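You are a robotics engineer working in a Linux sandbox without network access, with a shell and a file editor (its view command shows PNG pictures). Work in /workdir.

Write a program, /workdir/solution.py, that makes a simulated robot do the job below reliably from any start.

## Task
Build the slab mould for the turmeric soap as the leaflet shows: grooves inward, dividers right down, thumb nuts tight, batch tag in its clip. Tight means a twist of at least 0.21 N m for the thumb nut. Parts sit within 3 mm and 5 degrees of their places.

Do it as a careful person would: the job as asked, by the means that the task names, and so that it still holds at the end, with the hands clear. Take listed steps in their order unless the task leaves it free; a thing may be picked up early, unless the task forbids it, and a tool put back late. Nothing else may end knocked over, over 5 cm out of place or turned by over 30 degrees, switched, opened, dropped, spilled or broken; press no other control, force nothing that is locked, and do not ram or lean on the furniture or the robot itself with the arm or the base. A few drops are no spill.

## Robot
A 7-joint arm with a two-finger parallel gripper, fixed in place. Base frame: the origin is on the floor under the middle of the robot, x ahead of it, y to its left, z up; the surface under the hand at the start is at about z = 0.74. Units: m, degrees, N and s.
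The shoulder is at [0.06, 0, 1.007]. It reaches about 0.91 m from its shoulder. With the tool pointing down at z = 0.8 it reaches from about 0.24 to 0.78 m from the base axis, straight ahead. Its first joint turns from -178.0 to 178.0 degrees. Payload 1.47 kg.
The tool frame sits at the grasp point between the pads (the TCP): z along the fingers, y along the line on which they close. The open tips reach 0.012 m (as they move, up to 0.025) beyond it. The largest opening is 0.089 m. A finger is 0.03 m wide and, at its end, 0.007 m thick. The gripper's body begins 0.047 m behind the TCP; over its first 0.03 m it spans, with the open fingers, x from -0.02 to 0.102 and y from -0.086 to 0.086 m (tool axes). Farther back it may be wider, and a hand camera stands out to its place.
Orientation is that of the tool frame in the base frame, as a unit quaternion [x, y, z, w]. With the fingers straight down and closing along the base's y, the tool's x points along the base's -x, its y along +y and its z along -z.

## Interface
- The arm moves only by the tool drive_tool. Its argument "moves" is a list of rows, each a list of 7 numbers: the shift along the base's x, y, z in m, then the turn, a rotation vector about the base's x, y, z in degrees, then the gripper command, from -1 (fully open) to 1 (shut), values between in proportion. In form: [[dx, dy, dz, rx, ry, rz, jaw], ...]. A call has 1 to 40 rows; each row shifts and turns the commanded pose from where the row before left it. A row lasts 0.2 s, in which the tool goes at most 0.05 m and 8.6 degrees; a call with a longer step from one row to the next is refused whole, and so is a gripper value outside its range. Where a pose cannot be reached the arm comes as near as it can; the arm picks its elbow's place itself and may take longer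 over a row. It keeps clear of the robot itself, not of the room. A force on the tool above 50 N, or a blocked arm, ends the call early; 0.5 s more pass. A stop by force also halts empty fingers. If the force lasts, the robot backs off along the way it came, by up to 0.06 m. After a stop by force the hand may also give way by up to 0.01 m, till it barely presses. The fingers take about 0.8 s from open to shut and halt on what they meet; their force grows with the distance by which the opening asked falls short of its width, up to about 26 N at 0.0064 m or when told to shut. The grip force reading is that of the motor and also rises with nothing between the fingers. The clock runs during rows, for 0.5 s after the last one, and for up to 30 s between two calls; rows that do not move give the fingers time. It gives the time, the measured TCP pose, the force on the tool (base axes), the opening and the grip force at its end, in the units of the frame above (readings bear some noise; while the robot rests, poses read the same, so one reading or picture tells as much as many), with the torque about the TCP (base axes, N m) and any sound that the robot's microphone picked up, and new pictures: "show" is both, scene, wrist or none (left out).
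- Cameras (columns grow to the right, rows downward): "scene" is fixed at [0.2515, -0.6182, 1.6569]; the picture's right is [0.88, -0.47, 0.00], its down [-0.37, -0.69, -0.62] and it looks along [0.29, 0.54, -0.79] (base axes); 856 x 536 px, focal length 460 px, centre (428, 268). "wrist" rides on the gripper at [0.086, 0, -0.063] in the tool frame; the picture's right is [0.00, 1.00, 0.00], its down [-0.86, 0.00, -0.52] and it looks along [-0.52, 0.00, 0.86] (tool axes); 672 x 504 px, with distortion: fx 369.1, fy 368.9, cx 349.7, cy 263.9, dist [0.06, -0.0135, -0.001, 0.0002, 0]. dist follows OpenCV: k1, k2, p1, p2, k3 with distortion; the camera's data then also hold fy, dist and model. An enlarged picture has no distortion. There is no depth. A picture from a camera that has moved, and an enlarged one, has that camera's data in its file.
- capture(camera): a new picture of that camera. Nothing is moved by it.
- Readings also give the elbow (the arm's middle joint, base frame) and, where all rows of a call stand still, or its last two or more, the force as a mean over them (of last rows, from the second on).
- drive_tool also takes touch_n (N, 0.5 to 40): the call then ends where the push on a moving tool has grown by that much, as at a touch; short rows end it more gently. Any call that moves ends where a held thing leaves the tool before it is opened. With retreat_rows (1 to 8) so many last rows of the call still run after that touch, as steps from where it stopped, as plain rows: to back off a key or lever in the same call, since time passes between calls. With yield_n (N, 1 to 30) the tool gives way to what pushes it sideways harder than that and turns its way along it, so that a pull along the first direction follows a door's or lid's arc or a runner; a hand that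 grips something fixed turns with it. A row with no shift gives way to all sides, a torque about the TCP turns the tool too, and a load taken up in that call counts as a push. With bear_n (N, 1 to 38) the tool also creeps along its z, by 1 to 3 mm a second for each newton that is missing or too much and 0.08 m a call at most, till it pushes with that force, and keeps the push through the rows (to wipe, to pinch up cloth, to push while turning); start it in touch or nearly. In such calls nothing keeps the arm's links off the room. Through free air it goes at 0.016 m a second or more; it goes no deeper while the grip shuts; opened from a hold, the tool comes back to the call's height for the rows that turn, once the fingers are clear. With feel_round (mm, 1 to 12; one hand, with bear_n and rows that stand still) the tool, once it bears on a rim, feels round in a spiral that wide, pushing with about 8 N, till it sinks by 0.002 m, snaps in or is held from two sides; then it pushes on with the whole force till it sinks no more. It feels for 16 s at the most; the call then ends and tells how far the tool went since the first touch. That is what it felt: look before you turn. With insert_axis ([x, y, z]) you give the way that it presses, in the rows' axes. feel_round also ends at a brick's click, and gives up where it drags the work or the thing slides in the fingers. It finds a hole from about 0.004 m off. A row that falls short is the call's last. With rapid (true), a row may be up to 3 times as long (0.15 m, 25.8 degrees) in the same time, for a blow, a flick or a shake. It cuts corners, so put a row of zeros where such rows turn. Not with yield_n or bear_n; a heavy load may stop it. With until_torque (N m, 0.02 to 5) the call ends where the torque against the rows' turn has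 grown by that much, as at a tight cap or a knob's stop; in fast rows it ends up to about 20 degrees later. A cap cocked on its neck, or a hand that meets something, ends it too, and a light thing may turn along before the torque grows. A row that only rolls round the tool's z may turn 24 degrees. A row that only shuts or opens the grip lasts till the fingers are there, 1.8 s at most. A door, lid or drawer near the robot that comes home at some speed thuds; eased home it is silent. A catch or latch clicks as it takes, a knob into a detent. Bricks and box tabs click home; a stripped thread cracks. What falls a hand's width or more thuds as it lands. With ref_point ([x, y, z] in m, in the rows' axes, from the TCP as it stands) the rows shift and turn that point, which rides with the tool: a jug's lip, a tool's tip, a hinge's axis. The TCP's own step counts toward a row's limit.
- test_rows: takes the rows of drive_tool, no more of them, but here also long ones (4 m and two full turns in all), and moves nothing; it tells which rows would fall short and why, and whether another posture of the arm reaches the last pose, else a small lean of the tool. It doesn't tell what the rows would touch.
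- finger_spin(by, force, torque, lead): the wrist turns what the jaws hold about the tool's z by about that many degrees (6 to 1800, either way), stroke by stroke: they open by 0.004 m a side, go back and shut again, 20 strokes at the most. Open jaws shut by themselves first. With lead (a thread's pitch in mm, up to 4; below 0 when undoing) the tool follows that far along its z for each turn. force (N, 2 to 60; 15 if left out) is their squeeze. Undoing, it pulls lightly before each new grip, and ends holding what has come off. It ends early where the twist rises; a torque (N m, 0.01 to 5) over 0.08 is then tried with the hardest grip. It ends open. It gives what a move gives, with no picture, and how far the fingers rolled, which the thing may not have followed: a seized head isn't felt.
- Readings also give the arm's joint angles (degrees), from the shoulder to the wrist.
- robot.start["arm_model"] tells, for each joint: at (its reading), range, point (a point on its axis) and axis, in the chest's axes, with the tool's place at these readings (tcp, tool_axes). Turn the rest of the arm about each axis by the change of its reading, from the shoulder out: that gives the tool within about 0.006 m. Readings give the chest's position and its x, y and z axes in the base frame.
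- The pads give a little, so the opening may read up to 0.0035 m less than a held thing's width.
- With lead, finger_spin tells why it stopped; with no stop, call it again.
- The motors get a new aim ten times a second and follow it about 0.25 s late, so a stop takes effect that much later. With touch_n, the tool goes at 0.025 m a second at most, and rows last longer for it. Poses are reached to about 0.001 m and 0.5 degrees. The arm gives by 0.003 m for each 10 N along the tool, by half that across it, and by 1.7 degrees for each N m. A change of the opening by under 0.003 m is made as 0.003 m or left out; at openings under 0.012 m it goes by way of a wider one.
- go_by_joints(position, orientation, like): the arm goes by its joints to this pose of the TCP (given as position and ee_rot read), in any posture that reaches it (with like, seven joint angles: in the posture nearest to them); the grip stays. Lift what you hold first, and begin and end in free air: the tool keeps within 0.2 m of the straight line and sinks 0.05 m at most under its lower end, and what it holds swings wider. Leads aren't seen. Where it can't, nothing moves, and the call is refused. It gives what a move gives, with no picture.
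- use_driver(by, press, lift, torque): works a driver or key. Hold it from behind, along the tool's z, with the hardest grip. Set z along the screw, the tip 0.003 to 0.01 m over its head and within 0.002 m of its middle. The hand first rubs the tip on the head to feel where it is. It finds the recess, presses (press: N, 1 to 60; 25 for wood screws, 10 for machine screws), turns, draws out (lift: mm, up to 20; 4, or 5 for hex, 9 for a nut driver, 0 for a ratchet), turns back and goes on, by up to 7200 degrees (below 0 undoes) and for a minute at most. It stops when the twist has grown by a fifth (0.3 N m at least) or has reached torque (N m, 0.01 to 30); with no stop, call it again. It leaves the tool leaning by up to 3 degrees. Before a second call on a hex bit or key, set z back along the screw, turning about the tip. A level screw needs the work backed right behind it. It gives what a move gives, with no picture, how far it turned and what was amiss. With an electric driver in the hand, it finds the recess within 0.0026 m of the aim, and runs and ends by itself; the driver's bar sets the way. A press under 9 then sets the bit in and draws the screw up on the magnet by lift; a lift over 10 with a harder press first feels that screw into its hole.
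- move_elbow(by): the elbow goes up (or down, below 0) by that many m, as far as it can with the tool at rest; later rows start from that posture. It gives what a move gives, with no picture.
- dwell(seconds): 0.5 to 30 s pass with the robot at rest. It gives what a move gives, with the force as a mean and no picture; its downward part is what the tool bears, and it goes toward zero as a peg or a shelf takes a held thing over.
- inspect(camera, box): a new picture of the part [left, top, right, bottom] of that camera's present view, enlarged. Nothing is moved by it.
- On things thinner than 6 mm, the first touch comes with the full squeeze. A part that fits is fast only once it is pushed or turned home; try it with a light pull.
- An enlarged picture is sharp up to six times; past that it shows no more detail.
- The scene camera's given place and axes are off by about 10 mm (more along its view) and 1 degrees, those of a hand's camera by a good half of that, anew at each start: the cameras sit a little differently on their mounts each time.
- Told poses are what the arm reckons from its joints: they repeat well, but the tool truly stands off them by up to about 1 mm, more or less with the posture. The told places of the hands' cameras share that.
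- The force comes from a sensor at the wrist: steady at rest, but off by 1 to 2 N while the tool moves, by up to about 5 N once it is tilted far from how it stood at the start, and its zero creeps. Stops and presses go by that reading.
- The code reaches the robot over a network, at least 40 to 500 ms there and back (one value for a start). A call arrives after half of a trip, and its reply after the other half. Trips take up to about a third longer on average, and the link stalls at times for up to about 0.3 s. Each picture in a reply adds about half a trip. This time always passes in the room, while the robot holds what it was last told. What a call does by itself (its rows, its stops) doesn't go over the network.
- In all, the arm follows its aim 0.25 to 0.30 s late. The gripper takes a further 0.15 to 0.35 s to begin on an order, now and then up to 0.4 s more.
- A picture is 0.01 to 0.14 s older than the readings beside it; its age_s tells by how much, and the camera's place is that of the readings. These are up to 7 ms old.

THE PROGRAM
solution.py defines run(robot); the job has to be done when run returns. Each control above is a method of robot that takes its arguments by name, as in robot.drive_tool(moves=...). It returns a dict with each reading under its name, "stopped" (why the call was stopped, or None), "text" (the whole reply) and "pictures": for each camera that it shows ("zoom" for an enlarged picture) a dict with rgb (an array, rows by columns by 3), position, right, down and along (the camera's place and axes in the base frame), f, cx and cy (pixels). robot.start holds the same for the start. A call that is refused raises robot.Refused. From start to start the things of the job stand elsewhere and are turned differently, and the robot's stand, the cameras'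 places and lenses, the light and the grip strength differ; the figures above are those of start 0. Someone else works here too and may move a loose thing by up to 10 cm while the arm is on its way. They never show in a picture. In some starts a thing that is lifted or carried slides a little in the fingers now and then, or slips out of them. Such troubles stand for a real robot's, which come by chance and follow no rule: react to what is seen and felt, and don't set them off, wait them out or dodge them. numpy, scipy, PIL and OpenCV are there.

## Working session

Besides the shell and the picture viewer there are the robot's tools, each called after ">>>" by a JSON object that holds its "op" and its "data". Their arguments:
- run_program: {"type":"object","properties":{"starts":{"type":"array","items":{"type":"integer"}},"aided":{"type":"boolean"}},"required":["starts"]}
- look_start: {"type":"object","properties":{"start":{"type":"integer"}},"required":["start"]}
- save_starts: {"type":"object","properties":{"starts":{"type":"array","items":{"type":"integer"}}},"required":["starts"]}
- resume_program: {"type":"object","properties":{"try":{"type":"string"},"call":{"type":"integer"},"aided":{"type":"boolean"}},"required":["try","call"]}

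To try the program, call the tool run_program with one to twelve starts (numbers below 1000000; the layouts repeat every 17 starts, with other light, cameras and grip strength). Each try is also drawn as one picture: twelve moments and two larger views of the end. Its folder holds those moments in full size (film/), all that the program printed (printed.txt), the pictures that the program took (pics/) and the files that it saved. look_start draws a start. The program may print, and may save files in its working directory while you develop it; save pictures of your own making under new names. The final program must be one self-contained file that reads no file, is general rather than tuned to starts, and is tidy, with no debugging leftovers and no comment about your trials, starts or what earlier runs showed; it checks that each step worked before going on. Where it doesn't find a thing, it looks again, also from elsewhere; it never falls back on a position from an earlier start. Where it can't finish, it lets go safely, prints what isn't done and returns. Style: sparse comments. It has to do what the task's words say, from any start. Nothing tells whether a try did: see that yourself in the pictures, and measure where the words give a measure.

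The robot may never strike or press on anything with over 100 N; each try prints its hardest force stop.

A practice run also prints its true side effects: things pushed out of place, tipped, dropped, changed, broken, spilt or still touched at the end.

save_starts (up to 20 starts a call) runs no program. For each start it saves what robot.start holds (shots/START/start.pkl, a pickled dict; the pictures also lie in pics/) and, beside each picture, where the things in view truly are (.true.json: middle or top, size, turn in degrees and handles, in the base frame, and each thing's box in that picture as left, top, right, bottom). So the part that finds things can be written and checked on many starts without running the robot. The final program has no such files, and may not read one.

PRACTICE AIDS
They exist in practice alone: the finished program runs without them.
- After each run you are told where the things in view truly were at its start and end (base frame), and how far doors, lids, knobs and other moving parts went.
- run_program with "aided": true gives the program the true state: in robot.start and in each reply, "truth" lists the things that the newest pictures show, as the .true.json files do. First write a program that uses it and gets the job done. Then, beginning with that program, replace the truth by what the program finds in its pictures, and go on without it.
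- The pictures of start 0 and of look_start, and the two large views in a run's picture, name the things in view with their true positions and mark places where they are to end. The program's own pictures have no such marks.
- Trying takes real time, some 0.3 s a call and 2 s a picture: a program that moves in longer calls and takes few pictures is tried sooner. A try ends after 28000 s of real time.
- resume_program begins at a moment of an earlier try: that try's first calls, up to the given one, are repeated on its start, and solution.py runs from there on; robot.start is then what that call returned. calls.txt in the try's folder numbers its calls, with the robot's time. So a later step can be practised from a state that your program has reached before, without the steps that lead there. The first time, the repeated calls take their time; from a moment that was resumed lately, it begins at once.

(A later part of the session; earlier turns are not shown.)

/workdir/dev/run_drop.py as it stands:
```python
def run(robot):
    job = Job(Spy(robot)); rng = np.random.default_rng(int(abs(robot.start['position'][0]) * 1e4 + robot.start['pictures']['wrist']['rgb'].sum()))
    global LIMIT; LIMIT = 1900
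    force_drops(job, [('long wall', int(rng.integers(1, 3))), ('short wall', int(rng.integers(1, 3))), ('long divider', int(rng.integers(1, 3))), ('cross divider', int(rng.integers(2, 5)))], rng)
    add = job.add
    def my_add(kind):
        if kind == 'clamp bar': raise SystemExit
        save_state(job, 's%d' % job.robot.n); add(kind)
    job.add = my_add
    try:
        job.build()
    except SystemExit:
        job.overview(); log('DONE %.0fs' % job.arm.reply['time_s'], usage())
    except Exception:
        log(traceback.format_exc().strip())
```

>>> {"op": "run_program", "data": {"starts": [122,125,127,129,134,135], "aided": true}}

```text
start 122: the program ran to its end; ended at 856 s after 457 calls; force stops 0; side effects: none; picture: runs/026_start122/film.png
truly, at the start (base frame, m): mould base middle [0.609, 0.105, 0.786], turned -89.0 degrees; short mould wall middle [0.658, -0.265, 0.773], turned 0.0 degrees; long divider middle [0.586, 0.454, 0.773], turned -7.0 degrees; clamp bar middle [0.576, 0.373, 0.754], turned -97.0 degrees; long mould wall middle [0.542, 0.574, 0.773], turned 160.0 degrees; long mould wall middle [0.592, 0.498, 0.773], turned 173.0 degrees; long divider middle [0.581, 0.416, 0.773], turned -7.0 degrees; clamp bar middle [0.57, 0.325, 0.754], turned -97.0 degrees; short mould wall middle [0.658, -0.311, 0.773], turned 0.0 degrees; cross divider middle [0.658, -0.098, 0.773], turned 0.0 degrees; cross divider middle [0.658, -0.139, 0.773], turned 0.0 degrees; cross divider middle [0.658, -0.18, 0.773], turned 0.0 degrees; batch tag middle [0.493, -0.31, 0.789], turned 0.0 degrees; cross divider middle [0.658, -0.221, 0.773], turned 0.0 degrees; thumb nut middle [0.523, -0.098, 0.756], turned -90.0 degrees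; thumb nut middle [0.452, -0.123, 0.756], turned 150.0 degrees
truly, at the end (base frame, m): mould base middle [0.609, 0.105, 0.786], turned -89.0 degrees; short mould wall middle [0.646, -0.162, 0.773], turned 0.0 degrees; long divider middle [0.586, 0.456, 0.773], turned -7.0 degrees; clamp bar middle [0.576, 0.373, 0.754], turned -97.0 degrees; long mould wall middle [0.697, 0.108, 0.785], turned 91.0 degrees; long mould wall middle [0.52, 0.103, 0.785], turned -89.0 degrees; long divider middle [0.582, 0.419, 0.773], turned -7.0 degrees; clamp bar middle [0.569, 0.324, 0.754], turned -97.0 degrees; short mould wall middle [0.611, -0.009, 0.785], turned 1.0 degrees; cross divider middle [0.658, -0.099, 0.773], turned 0.0 degrees; cross divider middle [0.658, -0.14, 0.773], turned 0.0 degrees; cross divider middle [0.659, -0.18, 0.773], turned 0.0 degrees; batch tag middle [0.494, -0.312, 0.789], turned 0.0 degrees; cross divider middle [0.659, -0.222, 0.773], turned 0.0 degrees; thumb nut middle [0.523, -0.099, 0.756], turned -90.0 degrees; thumb nut middle [0.452, -0.124, 0.756], turned 151.0 degrees

start 125: the program ran to its end; ended at 1083 s after 587 calls; force stops 0; side effects: none; picture: runs/026_start125/film.png
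truly, at the start (base frame, m): mould base middle [0.512, 0.164, 0.786], turned -88.0 degrees; short mould wall middle [0.585, -0.221, 0.773], turned 0.0 degrees; long divider middle [0.535, 0.494, 0.773], turned 0.0 degrees; clamp bar middle [0.535, 0.412, 0.754], turned -90.0 degrees; long mould wall middle [0.535, 0.588, 0.773], turned 180.0 degrees; long mould wall middle [0.535, 0.538, 0.773], turned 180.0 degrees; long divider middle [0.535, 0.456, 0.773], turned 0.0 degrees; clamp bar middle [0.535, 0.364, 0.754], turned -90.0 degrees; short mould wall middle [0.585, -0.267, 0.773], turned 0.0 degrees; cross divider middle [0.585, -0.054, 0.773], turned 0.0 degrees; cross divider middle [0.585, -0.095, 0.773], turned 0.0 degrees; cross divider middle [0.585, -0.136, 0.773], turned 0.0 degrees; batch tag middle [0.42, -0.267, 0.789], turned 0.0 degrees; cross divider middle [0.585, -0.177, 0.773], turned 0.0 degrees; thumb nut middle [0.468, -0.042, 0.756], turned 34.0 degrees; thumb nut middle [0.376, -0.094, 0.756], turned -156.0 degrees
truly, at the end (base frame, m): mould base middle [0.512, 0.164, 0.786], turned -88.0 degrees; short mould wall middle [0.555, -0.109, 0.773], turned -2.0 degrees; long divider middle [0.535, 0.494, 0.773], turned 0.0 degrees; clamp bar middle [0.535, 0.412, 0.754], turned -90.0 degrees; long mould wall middle [0.601, 0.167, 0.785], turned 92.0 degrees; long mould wall middle [0.424, 0.16, 0.785], turned 92.0 degrees; long divider middle [0.535, 0.458, 0.773], turned 0.0 degrees; clamp bar middle [0.535, 0.363, 0.754], turned -90.0 degrees; short mould wall middle [0.516, 0.05, 0.785], turned 3.0 degrees; cross divider middle [0.585, -0.054, 0.773], turned 0.0 degrees; cross divider middle [0.585, -0.093, 0.773], turned 0.0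 degrees; cross divider middle [0.584, -0.139, 0.773], turned 0.0 degrees; batch tag middle [0.42, -0.267, 0.789], turned 0.0 degrees; cross divider middle [0.585, -0.177, 0.773], turned 0.0 degrees; thumb nut middle [0.468, -0.042, 0.756], turned 34.0 degrees; thumb nut middle [0.376, -0.094, 0.756], turned -156.0 degrees

start 127: the program ran to its end; ended at 1483 s after 832 calls; force stops 0; side effects: none; picture: runs/026_start127/film.png
truly, at the start (base frame, m): mould base middle [0.616, 0.006, 0.786], turned -92.0 degrees; short mould wall middle [0.645, -0.395, 0.773], turned -3.0 degrees; long divider middle [0.585, 0.344, 0.773], turned 0.0 degrees; clamp bar middle [0.585, 0.262, 0.754], turned -90.0 degrees; long mould wall middle [0.585, 0.438, 0.773], turned 180.0 degrees; long mould wall middle [0.62, 0.53, 0.765], turned -19.0 degrees; long divider middle [0.585, 0.306, 0.773], turned 0.0 degrees; clamp bar middle [0.585, 0.214, 0.754], turned -90.0 degrees; short mould wall middle [0.643, -0.441, 0.773], turned -3.0 degrees; cross divider middle [0.653, -0.229, 0.773], turned -3.0 degrees; cross divider middle [0.651, -0.27, 0.773], turned -3.0 degrees; cross divider middle [0.649, -0.311, 0.773], turned -3.0 degrees; batch tag middle [0.478, -0.433, 0.789], turned -3.0 degrees; cross divider middle [0.647, -0.351, 0.773], turned -3.0 degrees; thumb nut middle [0.518, -0.222, 0.756], turned -93.0 degrees; thumb nut middle [0.47, -0.272, 0.756], turned -93.0 degrees
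truly, at the end (base frame, m): mould base middle [0.616, 0.006, 0.786], turned -92.0 degrees; short mould wall middle [0.62, 0.119, 0.785], turned 177.0 degrees; long divider middle [0.644, 0.004, 0.785], turned 88.0 degrees; clamp bar middle [0.585, 0.262, 0.754], turned -90.0 degrees; long mould wall middle [0.704, 0.001, 0.785], turned 88.0 degrees; long mould wall middle [0.527, 0.009, 0.785], turned 88.0 degrees; long divider middle [0.59, 0.006, 0.785], turned 88.0 degrees; clamp bar middle [0.585, 0.214, 0.754], turned -90.0 degrees; short mould wall middle [0.612, -0.109, 0.785], turned -3.0 degrees; cross divider middle [0.619, 0.071, 0.785], turned -3.0 degrees; cross divider middle [0.65, -0.281, 0.765], turned -3.0 degrees; cross divider middle [0.618, 0.027, 0.785], turned -3.0 degrees; batch tag middle [0.478, -0.434, 0.789], turned -3.0 degrees; cross divider middle [0.616, -0.017, 0.785], turned -2.0 degrees; thumb nut middle [0.518, -0.222, 0.756], turned -93.0 degrees; thumb nut middle [0.471, -0.272, 0.756], turned -93.0 degrees

start 129: the program ran to its end; ended at 813 s after 449 calls; force stops 0; side effects: none; picture: runs/026_start129/film.png
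truly, at the start (base frame, m): mould base middle [0.46, 0.109, 0.786], turned -93.0 degrees; short mould wall middle [0.558, -0.289, 0.773], turned 9.0 degrees; long divider middle [0.485, 0.444, 0.773], turned 0.0 degrees; clamp bar middle [0.485, 0.362, 0.754], turned -90.0 degrees; long mould wall middle [0.506, 0.631, 0.769], turned 155.0 degrees; long mould wall middle [0.485, 0.488, 0.773], turned 180.0 degrees; long divider middle [0.485, 0.406, 0.773], turned 0.0 degrees; clamp bar middle [0.485, 0.314, 0.754], turned -90.0 degrees; short mould wall middle [0.565, -0.334, 0.773], turned 9.0 degrees; cross divider middle [0.533, -0.123, 0.773], turned 9.0 degrees; cross divider middle [0.539, -0.164, 0.773], turned 9.0 degrees; cross divider middle [0.545, -0.205, 0.773], turned 9.0 degrees; batch tag middle [0.402, -0.359, 0.789], turned 9.0 degrees; cross divider middle [0.551, -0.245, 0.773], turned 9.0 degrees; thumb nut middle [0.399, -0.144, 0.756], turned -81.0 degrees; thumb nut middle [0.352, -0.171, 0.756], turned -88.0 degrees
truly, at the end (base frame, m): mould base middle [0.46, 0.109, 0.786], turned -93.0 degrees; short mould wall middle [0.535, -0.224, 0.773], turned 6.0 degrees; long divider middle [0.485, 0.446, 0.773], turned 0.0 degrees; clamp bar middle [0.485, 0.362, 0.754], turned -90.0 degrees; long mould wall middle [0.549, 0.106, 0.785], turned 87.0 degrees; long mould wall middle [0.373, 0.115, 0.785], turned -93.0 degrees; long divider middle [0.485, 0.406, 0.773], turned 0.0 degrees; clamp bar middle [0.485, 0.314, 0.754], turned -90.0 degrees; short mould wall middle [0.455, -0.004, 0.785], turned -3.0 degrees; cross divider middle [0.533, -0.123, 0.773], turned 9.0 degrees; cross divider middle [0.539, -0.164, 0.773], turned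 9.0 degrees; cross divider middle [0.545, -0.205, 0.773], turned 9.0 degrees; batch tag middle [0.402, -0.359, 0.789], turned 9.0 degrees; cross divider middle [0.551, -0.245, 0.773], turned 9.0 degrees; thumb nut middle [0.399, -0.144, 0.756], turned -81.0 degrees; thumb nut middle [0.352, -0.171, 0.756], turned -88.0 degrees

start 134: the program ran to its end; ended at 642 s after 416 calls; force stops 0; side effects: none; picture: runs/026_start134/film.png
truly, at the start (base frame, m): mould base middle [0.523, 0.161, 0.786], turned -93.0 degrees; short mould wall middle [0.599, -0.239, 0.773], turned -2.0 degrees; long divider middle [0.542, 0.519, 0.773], turned 0.0 degrees; clamp bar middle [0.542, 0.437, 0.754], turned -90.0 degrees; long mould wall middle [0.542, 0.613, 0.773], turned 180.0 degrees; long mould wall middle [0.542, 0.563, 0.773], turned 180.0 degrees; long divider middle [0.542, 0.481, 0.773], turned 0.0 degrees; clamp bar middle [0.542, 0.389, 0.754], turned -90.0 degrees; short mould wall middle [0.598, -0.285, 0.773], turned -2.0 degrees; cross divider middle [0.605, -0.072, 0.773], turned -2.0 degrees; cross divider middle [0.604, -0.113, 0.773], turned -2.0 degrees; cross divider middle [0.602, -0.154, 0.773], turned -2.0 degrees; batch tag middle [0.433, -0.279, 0.789], turned -2.0 degrees; cross divider middle [0.601, -0.195, 0.773], turned -2.0 degrees; thumb nut middle [0.471, -0.067, 0.756], turned -92.0 degrees; thumb nut middle [0.365, -0.086, 0.748], turned -14.0 degrees
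truly, at the end (base frame, m): mould base middle [0.523, 0.161, 0.786], turned -93.0 degrees; short mould wall middle [0.599, -0.239, 0.773], turned -2.0 degrees; long divider middle [0.542, 0.519, 0.773], turned 0.0 degrees; clamp bar middle [0.542, 0.437, 0.754], turned -90.0 degrees; long mould wall middle [0.541, 0.694, 0.749], turned 179.0 degrees; long mould wall middle [0.435, 0.167, 0.785], turned -93.0 degrees; long divider middle [0.542, 0.481, 0.773], turned 0.0 degrees; clamp bar middle [0.542, 0.389, 0.754], turned -90.0 degrees; short mould wall middle [0.598, -0.285, 0.773], turned -2.0 degrees; cross divider middle [0.605, -0.072, 0.773], turned -2.0 degrees; cross divider middle [0.604, -0.113, 0.773], turned -2.0 degrees; cross divider middle [0.602, -0.154, 0.773], turned -2.0 degrees; batch tag middle [0.433, -0.279, 0.789], turned -2.0 degrees; cross divider middle [0.601, -0.195, 0.773], turned -2.0 degrees; thumb nut middle [0.471, -0.067, 0.756], turned -92.0 degrees; thumb nut middle [0.365, -0.086, 0.748], turned -14.0 degrees

start 135: the program ran to its end; ended at 814 s after 419 calls; force stops 0; side effects: none; picture: runs/026_start135/film.png
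truly, at the start (base frame, m): mould base middle [0.541, 0.048, 0.786], turned -88.0 degrees; short mould wall middle [0.606, -0.331, 0.773], turned 1.0 degrees; long divider middle [0.536, 0.403, 0.773], turned -5.0 degrees; clamp bar middle [0.528, 0.322, 0.754], turned -95.0 degrees; long mould wall middle [0.56, 0.558, 0.749], turned 175.0 degrees; long mould wall middle [0.54, 0.447, 0.773], turned 175.0 degrees; long divider middle [0.532, 0.365, 0.773], turned -5.0 degrees; clamp bar middle [0.524, 0.274, 0.754], turned -95.0 degrees; short mould wall middle [0.606, -0.377, 0.773], turned 1.0 degrees; cross divider middle [0.604, -0.164, 0.773], turned 1.0 degrees; cross divider middle [0.604, -0.205, 0.773], turned 1.0 degrees; cross divider middle [0.605, -0.246, 0.773], turned 1.0 degrees; batch tag middle [0.441, -0.378, 0.789], turned 1.0 degrees; cross divider middle [0.605, -0.287, 0.773], turned 1.0 degrees; thumb nut middle [0.469, -0.165, 0.756], turned -89.0 degrees; thumb nut middle [0.369, -0.189, 0.748], turned -54.0 degrees
truly, at the end (base frame, m): mould base middle [0.541, 0.048, 0.786], turned -88.0 degrees; short mould wall middle [0.589, -0.264, 0.773], turned 1.0 degrees; long divider middle [0.536, 0.403, 0.773], turned -5.0 degrees; clamp bar middle [0.528, 0.322, 0.754], turned -95.0 degrees; long mould wall middle [0.453, 0.045, 0.785], turned -88.0 degrees; long mould wall middle [0.63, 0.051, 0.785], turned 92.0 degrees; long divider middle [0.532, 0.365, 0.773], turned -5.0 degrees; clamp bar middle [0.524, 0.274, 0.754], turned -95.0 degrees; short mould wall middle [0.544, -0.066, 0.785], turned 2.0 degrees; cross divider middle [0.604, -0.164, 0.773], turned 1.0 degrees; cross divider middle [0.604, -0.205, 0.773], turned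 1.0 degrees; cross divider middle [0.605, -0.246, 0.773], turned 1.0 degrees; batch tag middle [0.441, -0.379, 0.789], turned 1.0 degrees; cross divider middle [0.605, -0.287, 0.773], turned 1.0 degrees; thumb nut middle [0.469, -0.165, 0.756], turned -89.0 degrees; thumb nut middle [0.369, -0.189, 0.748], turned -54.0 degrees
```

```bash
cd /workdir; for s in 122 125 127 129 134 135; do echo "== $s"; grep "^#\|^SURP\|DROPPED\|examined\|Trouble\|Error\|DONE\|shelves\|BACK\|NOT IN" runs/026_start$s/log.txt | sed 's/array//g; s/  */ /g' | cut -c1-140 | uniq | awk '!seen[substr($0,1,28)]++ || /forced|DROP/' | head -34; done
```

```text
== 122
# long wall [-469.8 -59. 11. ] [ -0.1 -0.6 100. ] cost 2.63 G [36.6 -0. 17.9] z [-58.8 0. -80.9] 106s
# long wall [-392.9 -10.7 11.1] [ -0.1 -0.3 100. ] cost 0.92 G [ 2.1 -0. 24. ] z [-17.4 0. -98.5] 197s
# forced drop long wall 6
 DROPPED [566. 387.9 913.9]
SURPRISE the part slipped out
 examined 0.93 [-0.1 0.2 -0.1 -0.1 0. 0.1] [ -0. 100. 0.6]
# rearrange long wall [(([-193.9, -15. , 7.9]), ([ -0. , 100. , 0.6]))]
 shelves 8
 examined 0.94 [ 0.2 -0.1 -0.5 -0.4 -0.2 0.1] [-24.3 97. 0.8]
# long wall [ 55.6 -20.1 33.8] [-24.3 97. 0.8] cost 2.16 G [-0. -0. 35.8] z [ 0. 0. -100.] 360s
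# short wall [370.7 43.8 13.2] [ -0.1 -0.1 100. ] cost 0.00 G [ 0. 0. 13.8] z [ 0. -0. -100.] 416s
# forced drop short wall 5
 DROPPED [ 641.5 -169.5 905.4]
# short wall [282. 32.2 13. ] [ 0.7 5. 99.9] cost 0.80 G [ 0. 0. 31.8] z [ 0. -0. -100.] 492s
SURPRISE the fingers missed the short wall
# short wall [277.1 32.9 13.1] [ 0.3 7.4 99.7] cost 0.40 G [ 0. 0. 21.8] z [ 0. -0. -100.] 570s
# short wall [417.8 43.6 13.6] [ 0.1 0.1 100. ] cost 0.00 G [ 0. 0. 13.8] z [ 0. -0. -100.] 643s
# rearrange short wall [(([268.1, 32.9, 13.1]), ([ 0.2, 0.2, 100. ]))]
SURPRISE there is no way to take the short wall
 raise Trouble(str(surprise)) from None
<run_path>.Trouble: there is no way to take the short wall
== 125
# long wall [-422.7 41.2 14.8] [ -0.1 -0.7 100. ] cost 1.05 G [ 3.2 -0. 17.4] z [-34.2 0. -94. ] 115s
# long wall [-372.6 39. 14.6] [ -0.1 -0.1 100. ] cost 0.92 G [ 2.1 -0. 24. ] z [-17.4 0. -98.5] 209s
# forced drop long wall 6
 DROPPED [501.7 429.8 915.2]
SURPRISE the part slipped out
 examined 0.94 [ 0.1 -0.1 0. 0.1 -0. 0.1] [ -0.1 -100. 0.6]
# rearrange long wall [(([-213.6, 28.4, 9.8]), ([ -0.1, -100. , 0.6]))]
 shelves 8
SURPRISE there is no way to take the long wall
 examined 0.94 [ 0.1 -0.3 -0.2 0.1 0. 0.1] [ -0.1 -100. 0.6]
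 examined 0.93 [-0.8 0.4 -0.5 0.4 0. 0.1] [ 24.3 -97. 0.6]
# long wall [-55.1 -20.5 34.2] [ 24.3 -97. 0.6] cost 1.92 G [ 0. 0. 31.8] z [ 0. -0. -100.] 460s
# short wall [389. 55.6 11.8] [ 0.4 -0.2 100. ] cost 0.00 G [ 0. 0. 13.8] z [ 0. -0. -100.] 518s
# forced drop short wall 6
 DROPPED [ 554.2 -100.2 904.3]
 examined 0.84 [ 0.2 -4.6 0.9 -10.5 0.2 0. ] [ 0.1 -29.2 95.6]
# rearrange short wall [(([273.4, 31.3, 12.1]), ([ 0.1, -29.2, 95.6]))]
# short wall [435.3 53.5 11.7] [ 0.1 -0.1 100. ] cost 0.00 G [ 0. 0. 13.8] z [ 0. -0. -100.] 652s
 examined 0.92 [ 0.2 -0.2 0.8 0. -0.2 -0.1] [ 0.3 -36.3 93.2]
 examined 0.92 [ 0.2 -0.1 0.8 -0. -0.2 -0.1] [ 0.3 -36.3 93.2]
 examined 0.92 [ 0. -0.3 1.3 0.1 -0. 0. ] [ 0.2 -36.1 93.3]
 examined 0.92 [ 0.3 -0.2 1.3 0.1 -0.1 -0. ] [ 0.2 -36.3 93.2]
 examined 0.92 [-0. -0.2 1. 0.2 -0. -0. ] [ 0.1 -36.1 93.3]
 raise Trouble(str(surprise)) from None
<run_path>.Trouble: there is no way to take the short wall
== 127
# long wall [-431. -47. 13.5] [ -0.2 -0.7 100. ] cost 0.00 G [-0. -0. 13.8] z [ 0. 0. -100.] 101s
# long wall [-524.4 -16. 5.9] [ 0. 0.9 100. ] cost 3.38 G [ 0. 0. 21.8] z [ 0. -0. -100.] 182s
# forced drop long wall 2
 DROPPED [609.1 514.7 881.7]
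SURPRISE the part slipped out
 examined 0.93 [-0.1 -0.2 -0.1 0.1 -0. 0. ] [-10.7 99.4 0.7]
# rearrange long wall [(([-473.5, -35.2, 5.4]), ([-10.7, 99.4, 0.7]))]
 shelves 8
 examined 0.93 [-0.9 -0. -1.1 -0.4 0.2 0.1] [-24.2 97. 0.4]
# long wall [-54.1 -19.1 34.2] [-24.2 97. 0.4] cost 1.92 G [-0. -0. 31.8] z [ 0. 0. -100.] 336s
# short wall [446.1 43.8 11.4] [ 0.1 0.1 100. ] cost 0.52 G [-1.4 0. 16. ] z [ 17.4 -0. -98.5] 391s
# forced drop short wall 2
 DROPPED [ 639.3 -439.5 907.3]
# short wall [445.4 41.3 11.9] [ 0.2 -0.2 100. ] cost 0.52 G [-1.4 0. 16. ] z [ 17.4 -0. -98.5] 463s
# short wall [400. 44.1 12. ] [ 0.3 -0.1 100. ] cost 0.38 G [-15. -0. 13.8] z [ 0. 0. -100.] 513s
# long divider [-298.9 -42.1 13.4] [ 0.2 0.2 100. ] cost 0.00 G [ 0. 0. 13.8] z [ 0. -0. -100.] 575s
# forced drop long divider 2
 DROPPED [585. 306.6 905.1]
# long divider [-299.4 -41.9 13.2] [ 0.1 0.2 100. ] cost 0.00 G [ 0. 0. 13.8] z [ 0. -0. -100.] 644s
# long divider [-337.1 -43.4 13.1] [ 0.1 0.2 100. ] cost 0.00 G [ 0. 0. 13.8] z [ 0. -0. -100.] 703s
# cross divider [233. 45.8 12. ] [ 0.2 -0.1 100. ] cost 0.00 G [ 0. 0. 13.8] z [ 0. -0. -100.] 752s
# cross divider [274. 45.3 11.9] [ 0.1 0.1 100. ] cost 0.00 G [ 0. 0. 13.8] z [ 0. -0. -100.] 822s
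# forced drop cross divider 3
 DROPPED [ 647.3 -236.3 904.9]
 examined 0.87 [ 0.1 -1.8 -0.5 4.7 0.1 0.1] [ -0. 79. -61.3]
# cross divider [315.1 45. 12.4] [ 0.1 -0.1 100. ] cost 0.00 G [ 0. 0. 13.8] z [ 0. -0. -100.] 938s
# cross divider [356.1 44.6 12.1] [ 0.2 -0.2 100. ] cost 0.00 G [ 0. 0. 13.8] z [ 0. -0. -100.] 989s
# rearrange cross divider [(([284.8, 39.7, 4.3]), ([ -0. , 79. , -61.3]))]
 shelves 1
SURPRISE the fingers met something
 examined 0.90 [ 0.2 0.2 -0.2 -0. -0.1 -0.1] [ -0.1 79. -61.4]
SURPRISE the fingers missed the cross divider
 examined 0.85 [-0.1 0.6 -0.2 0.1 -0.1 -0.2] [ -0.2 78.9 -61.5]
 examined 0.88 [ 0.1 0.5 -0.5 0.2 -0.1 -0.1] [ -0.2 78.8 -61.6]
== 129
# long wall [-523. 19.1 6. ] [-2.4 4.4 99.9] cost 3.90 G [ 2.1 0. 24. ] z [-17.4 -0. -98.5] 120s
# long wall [-378.9 5.1 10.5] [ 0. -0. 100.] cost 0.40 G [-0. -0. 21.8] z [ 0. 0. -100.] 211s
# forced drop long wall 4
 DROPPED [467.2 430.2 910.8]
SURPRISE the part slipped out
# long wall [-323.8 -9.7 60.9] [ 0. -0.2 100. ] cost 0.40 G [-0. -0. 21.8] z [ 0. 0. -100.] 290s
# short wall [392.7 118.3 14.4] [ -0. -0.4 100. ] cost 0.00 G [ 0. 0. 13.8] z [ 0. -0. -100.] 358s
# forced drop short wall 4
 DROPPED [ 534.2 -225.1 904.2]
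# short wall [437.7 127.6 14.5] [ -0. -0.3 100. ] cost 0.00 G [ 0. 0. 13.8] z [ 0. -0. -100.] 443s
# rearrange short wall [(([329.8, 91.9, 14.1]), ([ -0.1, -0.1, 100. ]))]
SURPRISE there is no way to take the short wall
 raise Trouble(str(surprise)) from None
<run_path>.Trouble: there is no way to take the short wall
== 134
# long wall [-452.5 -5.8 11.6] [ 0.3 0. 100. ] cost 1.84 G [19.8 -0. 17.9] z [-46.9 0. -88.3] 94s
# forced drop long wall 3
 DROPPED [513.6 570.6 907.5]
SURPRISE the part slipped out
 examined 0.96 [ 0.2 0.3 -0.7 -0.2 0.1 0. ] [ -0.4 -100. 0.1]
# long wall [-402.7 -3.1 11.6] [ 0.2 -0.4 100. ] cost 0.90 G [16.4 -0. 16. ] z [-17.4 0. -98.5] 229s
# rearrange long wall [(([-533. , -11.5, -13.4]), ([ -0.4, -100. , 0.1]))]
 shelves 20
SURPRISE there is no way to take the long wall
 examined 0.91 [-0.1 -1.2 -0.2 -0.2 -0. 0.2] [ -0.5 -100. 0. ]
 examined 0.91 [ 0.1 -1.2 -0.2 -0. -0. 0.2] [ -0.4 -100. 0.3]
 examined 0.91 [-0.2 -1.5 -0.1 -0.2 0. 0. ] [ -0.4 -100. 0. ]
 examined 0.93 [-0.1 -0.6 -0.1 -0. -0. 0.1] [ -0.4 -100. 0.3]
 examined 0.92 [-0.3 -1.3 -0.2 -0.1 -0. 0.1] [ -0.4 -100. 0.2]
 raise Trouble(str(surprise)) from None
<run_path>.Trouble: there is no way to take the long wall
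== 135
 examined 0.94 [-0. -0.2 0. 0.3 0. 0.1] [ 0.1 100. 0.2]
# long wall [-398.7 11.9 13.3] [ -0. -0.2 100. ] cost 0.00 G [-0. -0. 13.8] z [ 0. 0. -100.] 170s
# rearrange long wall [(([-509.1, 35.2, -10.7]), ([ 0.1, 100. , 0.2]))]
 shelves 8
 examined 0.94 [-0.4 -0.2 0.3 -0.3 0.2 0.1] [-24.1 97. 0.4]
# long wall [-55.3 -19.5 33.7] [-24.1 97. 0.4] cost 1.92 G [-0. -0. 31.8] z [ 0. 0. -100.] 287s
# short wall [380.6 52.5 11.1] [ -0.2 -0.2 100. ] cost 0.00 G [ 0. 0. 13.8] z [ 0. -0. -100.] 352s
# forced drop short wall 4
 DROPPED [ 591.9 -264.9 902.3]
SURPRISE the part slipped out
# short wall [426.9 51.9 10.6] [ 0. 0.1 100. ] cost 0.00 G [ 0. 0. 13.8] z [ 0. -0. -100.] 435s
# rearrange short wall [(([314. , 37.7, 10.9]), ([ -0.1, -0.1, 100. ]))]
SURPRISE there is no way to take the short wall
 raise Trouble(str(surprise)) from None
<run_path>.Trouble: there is no way to take the short wall
```

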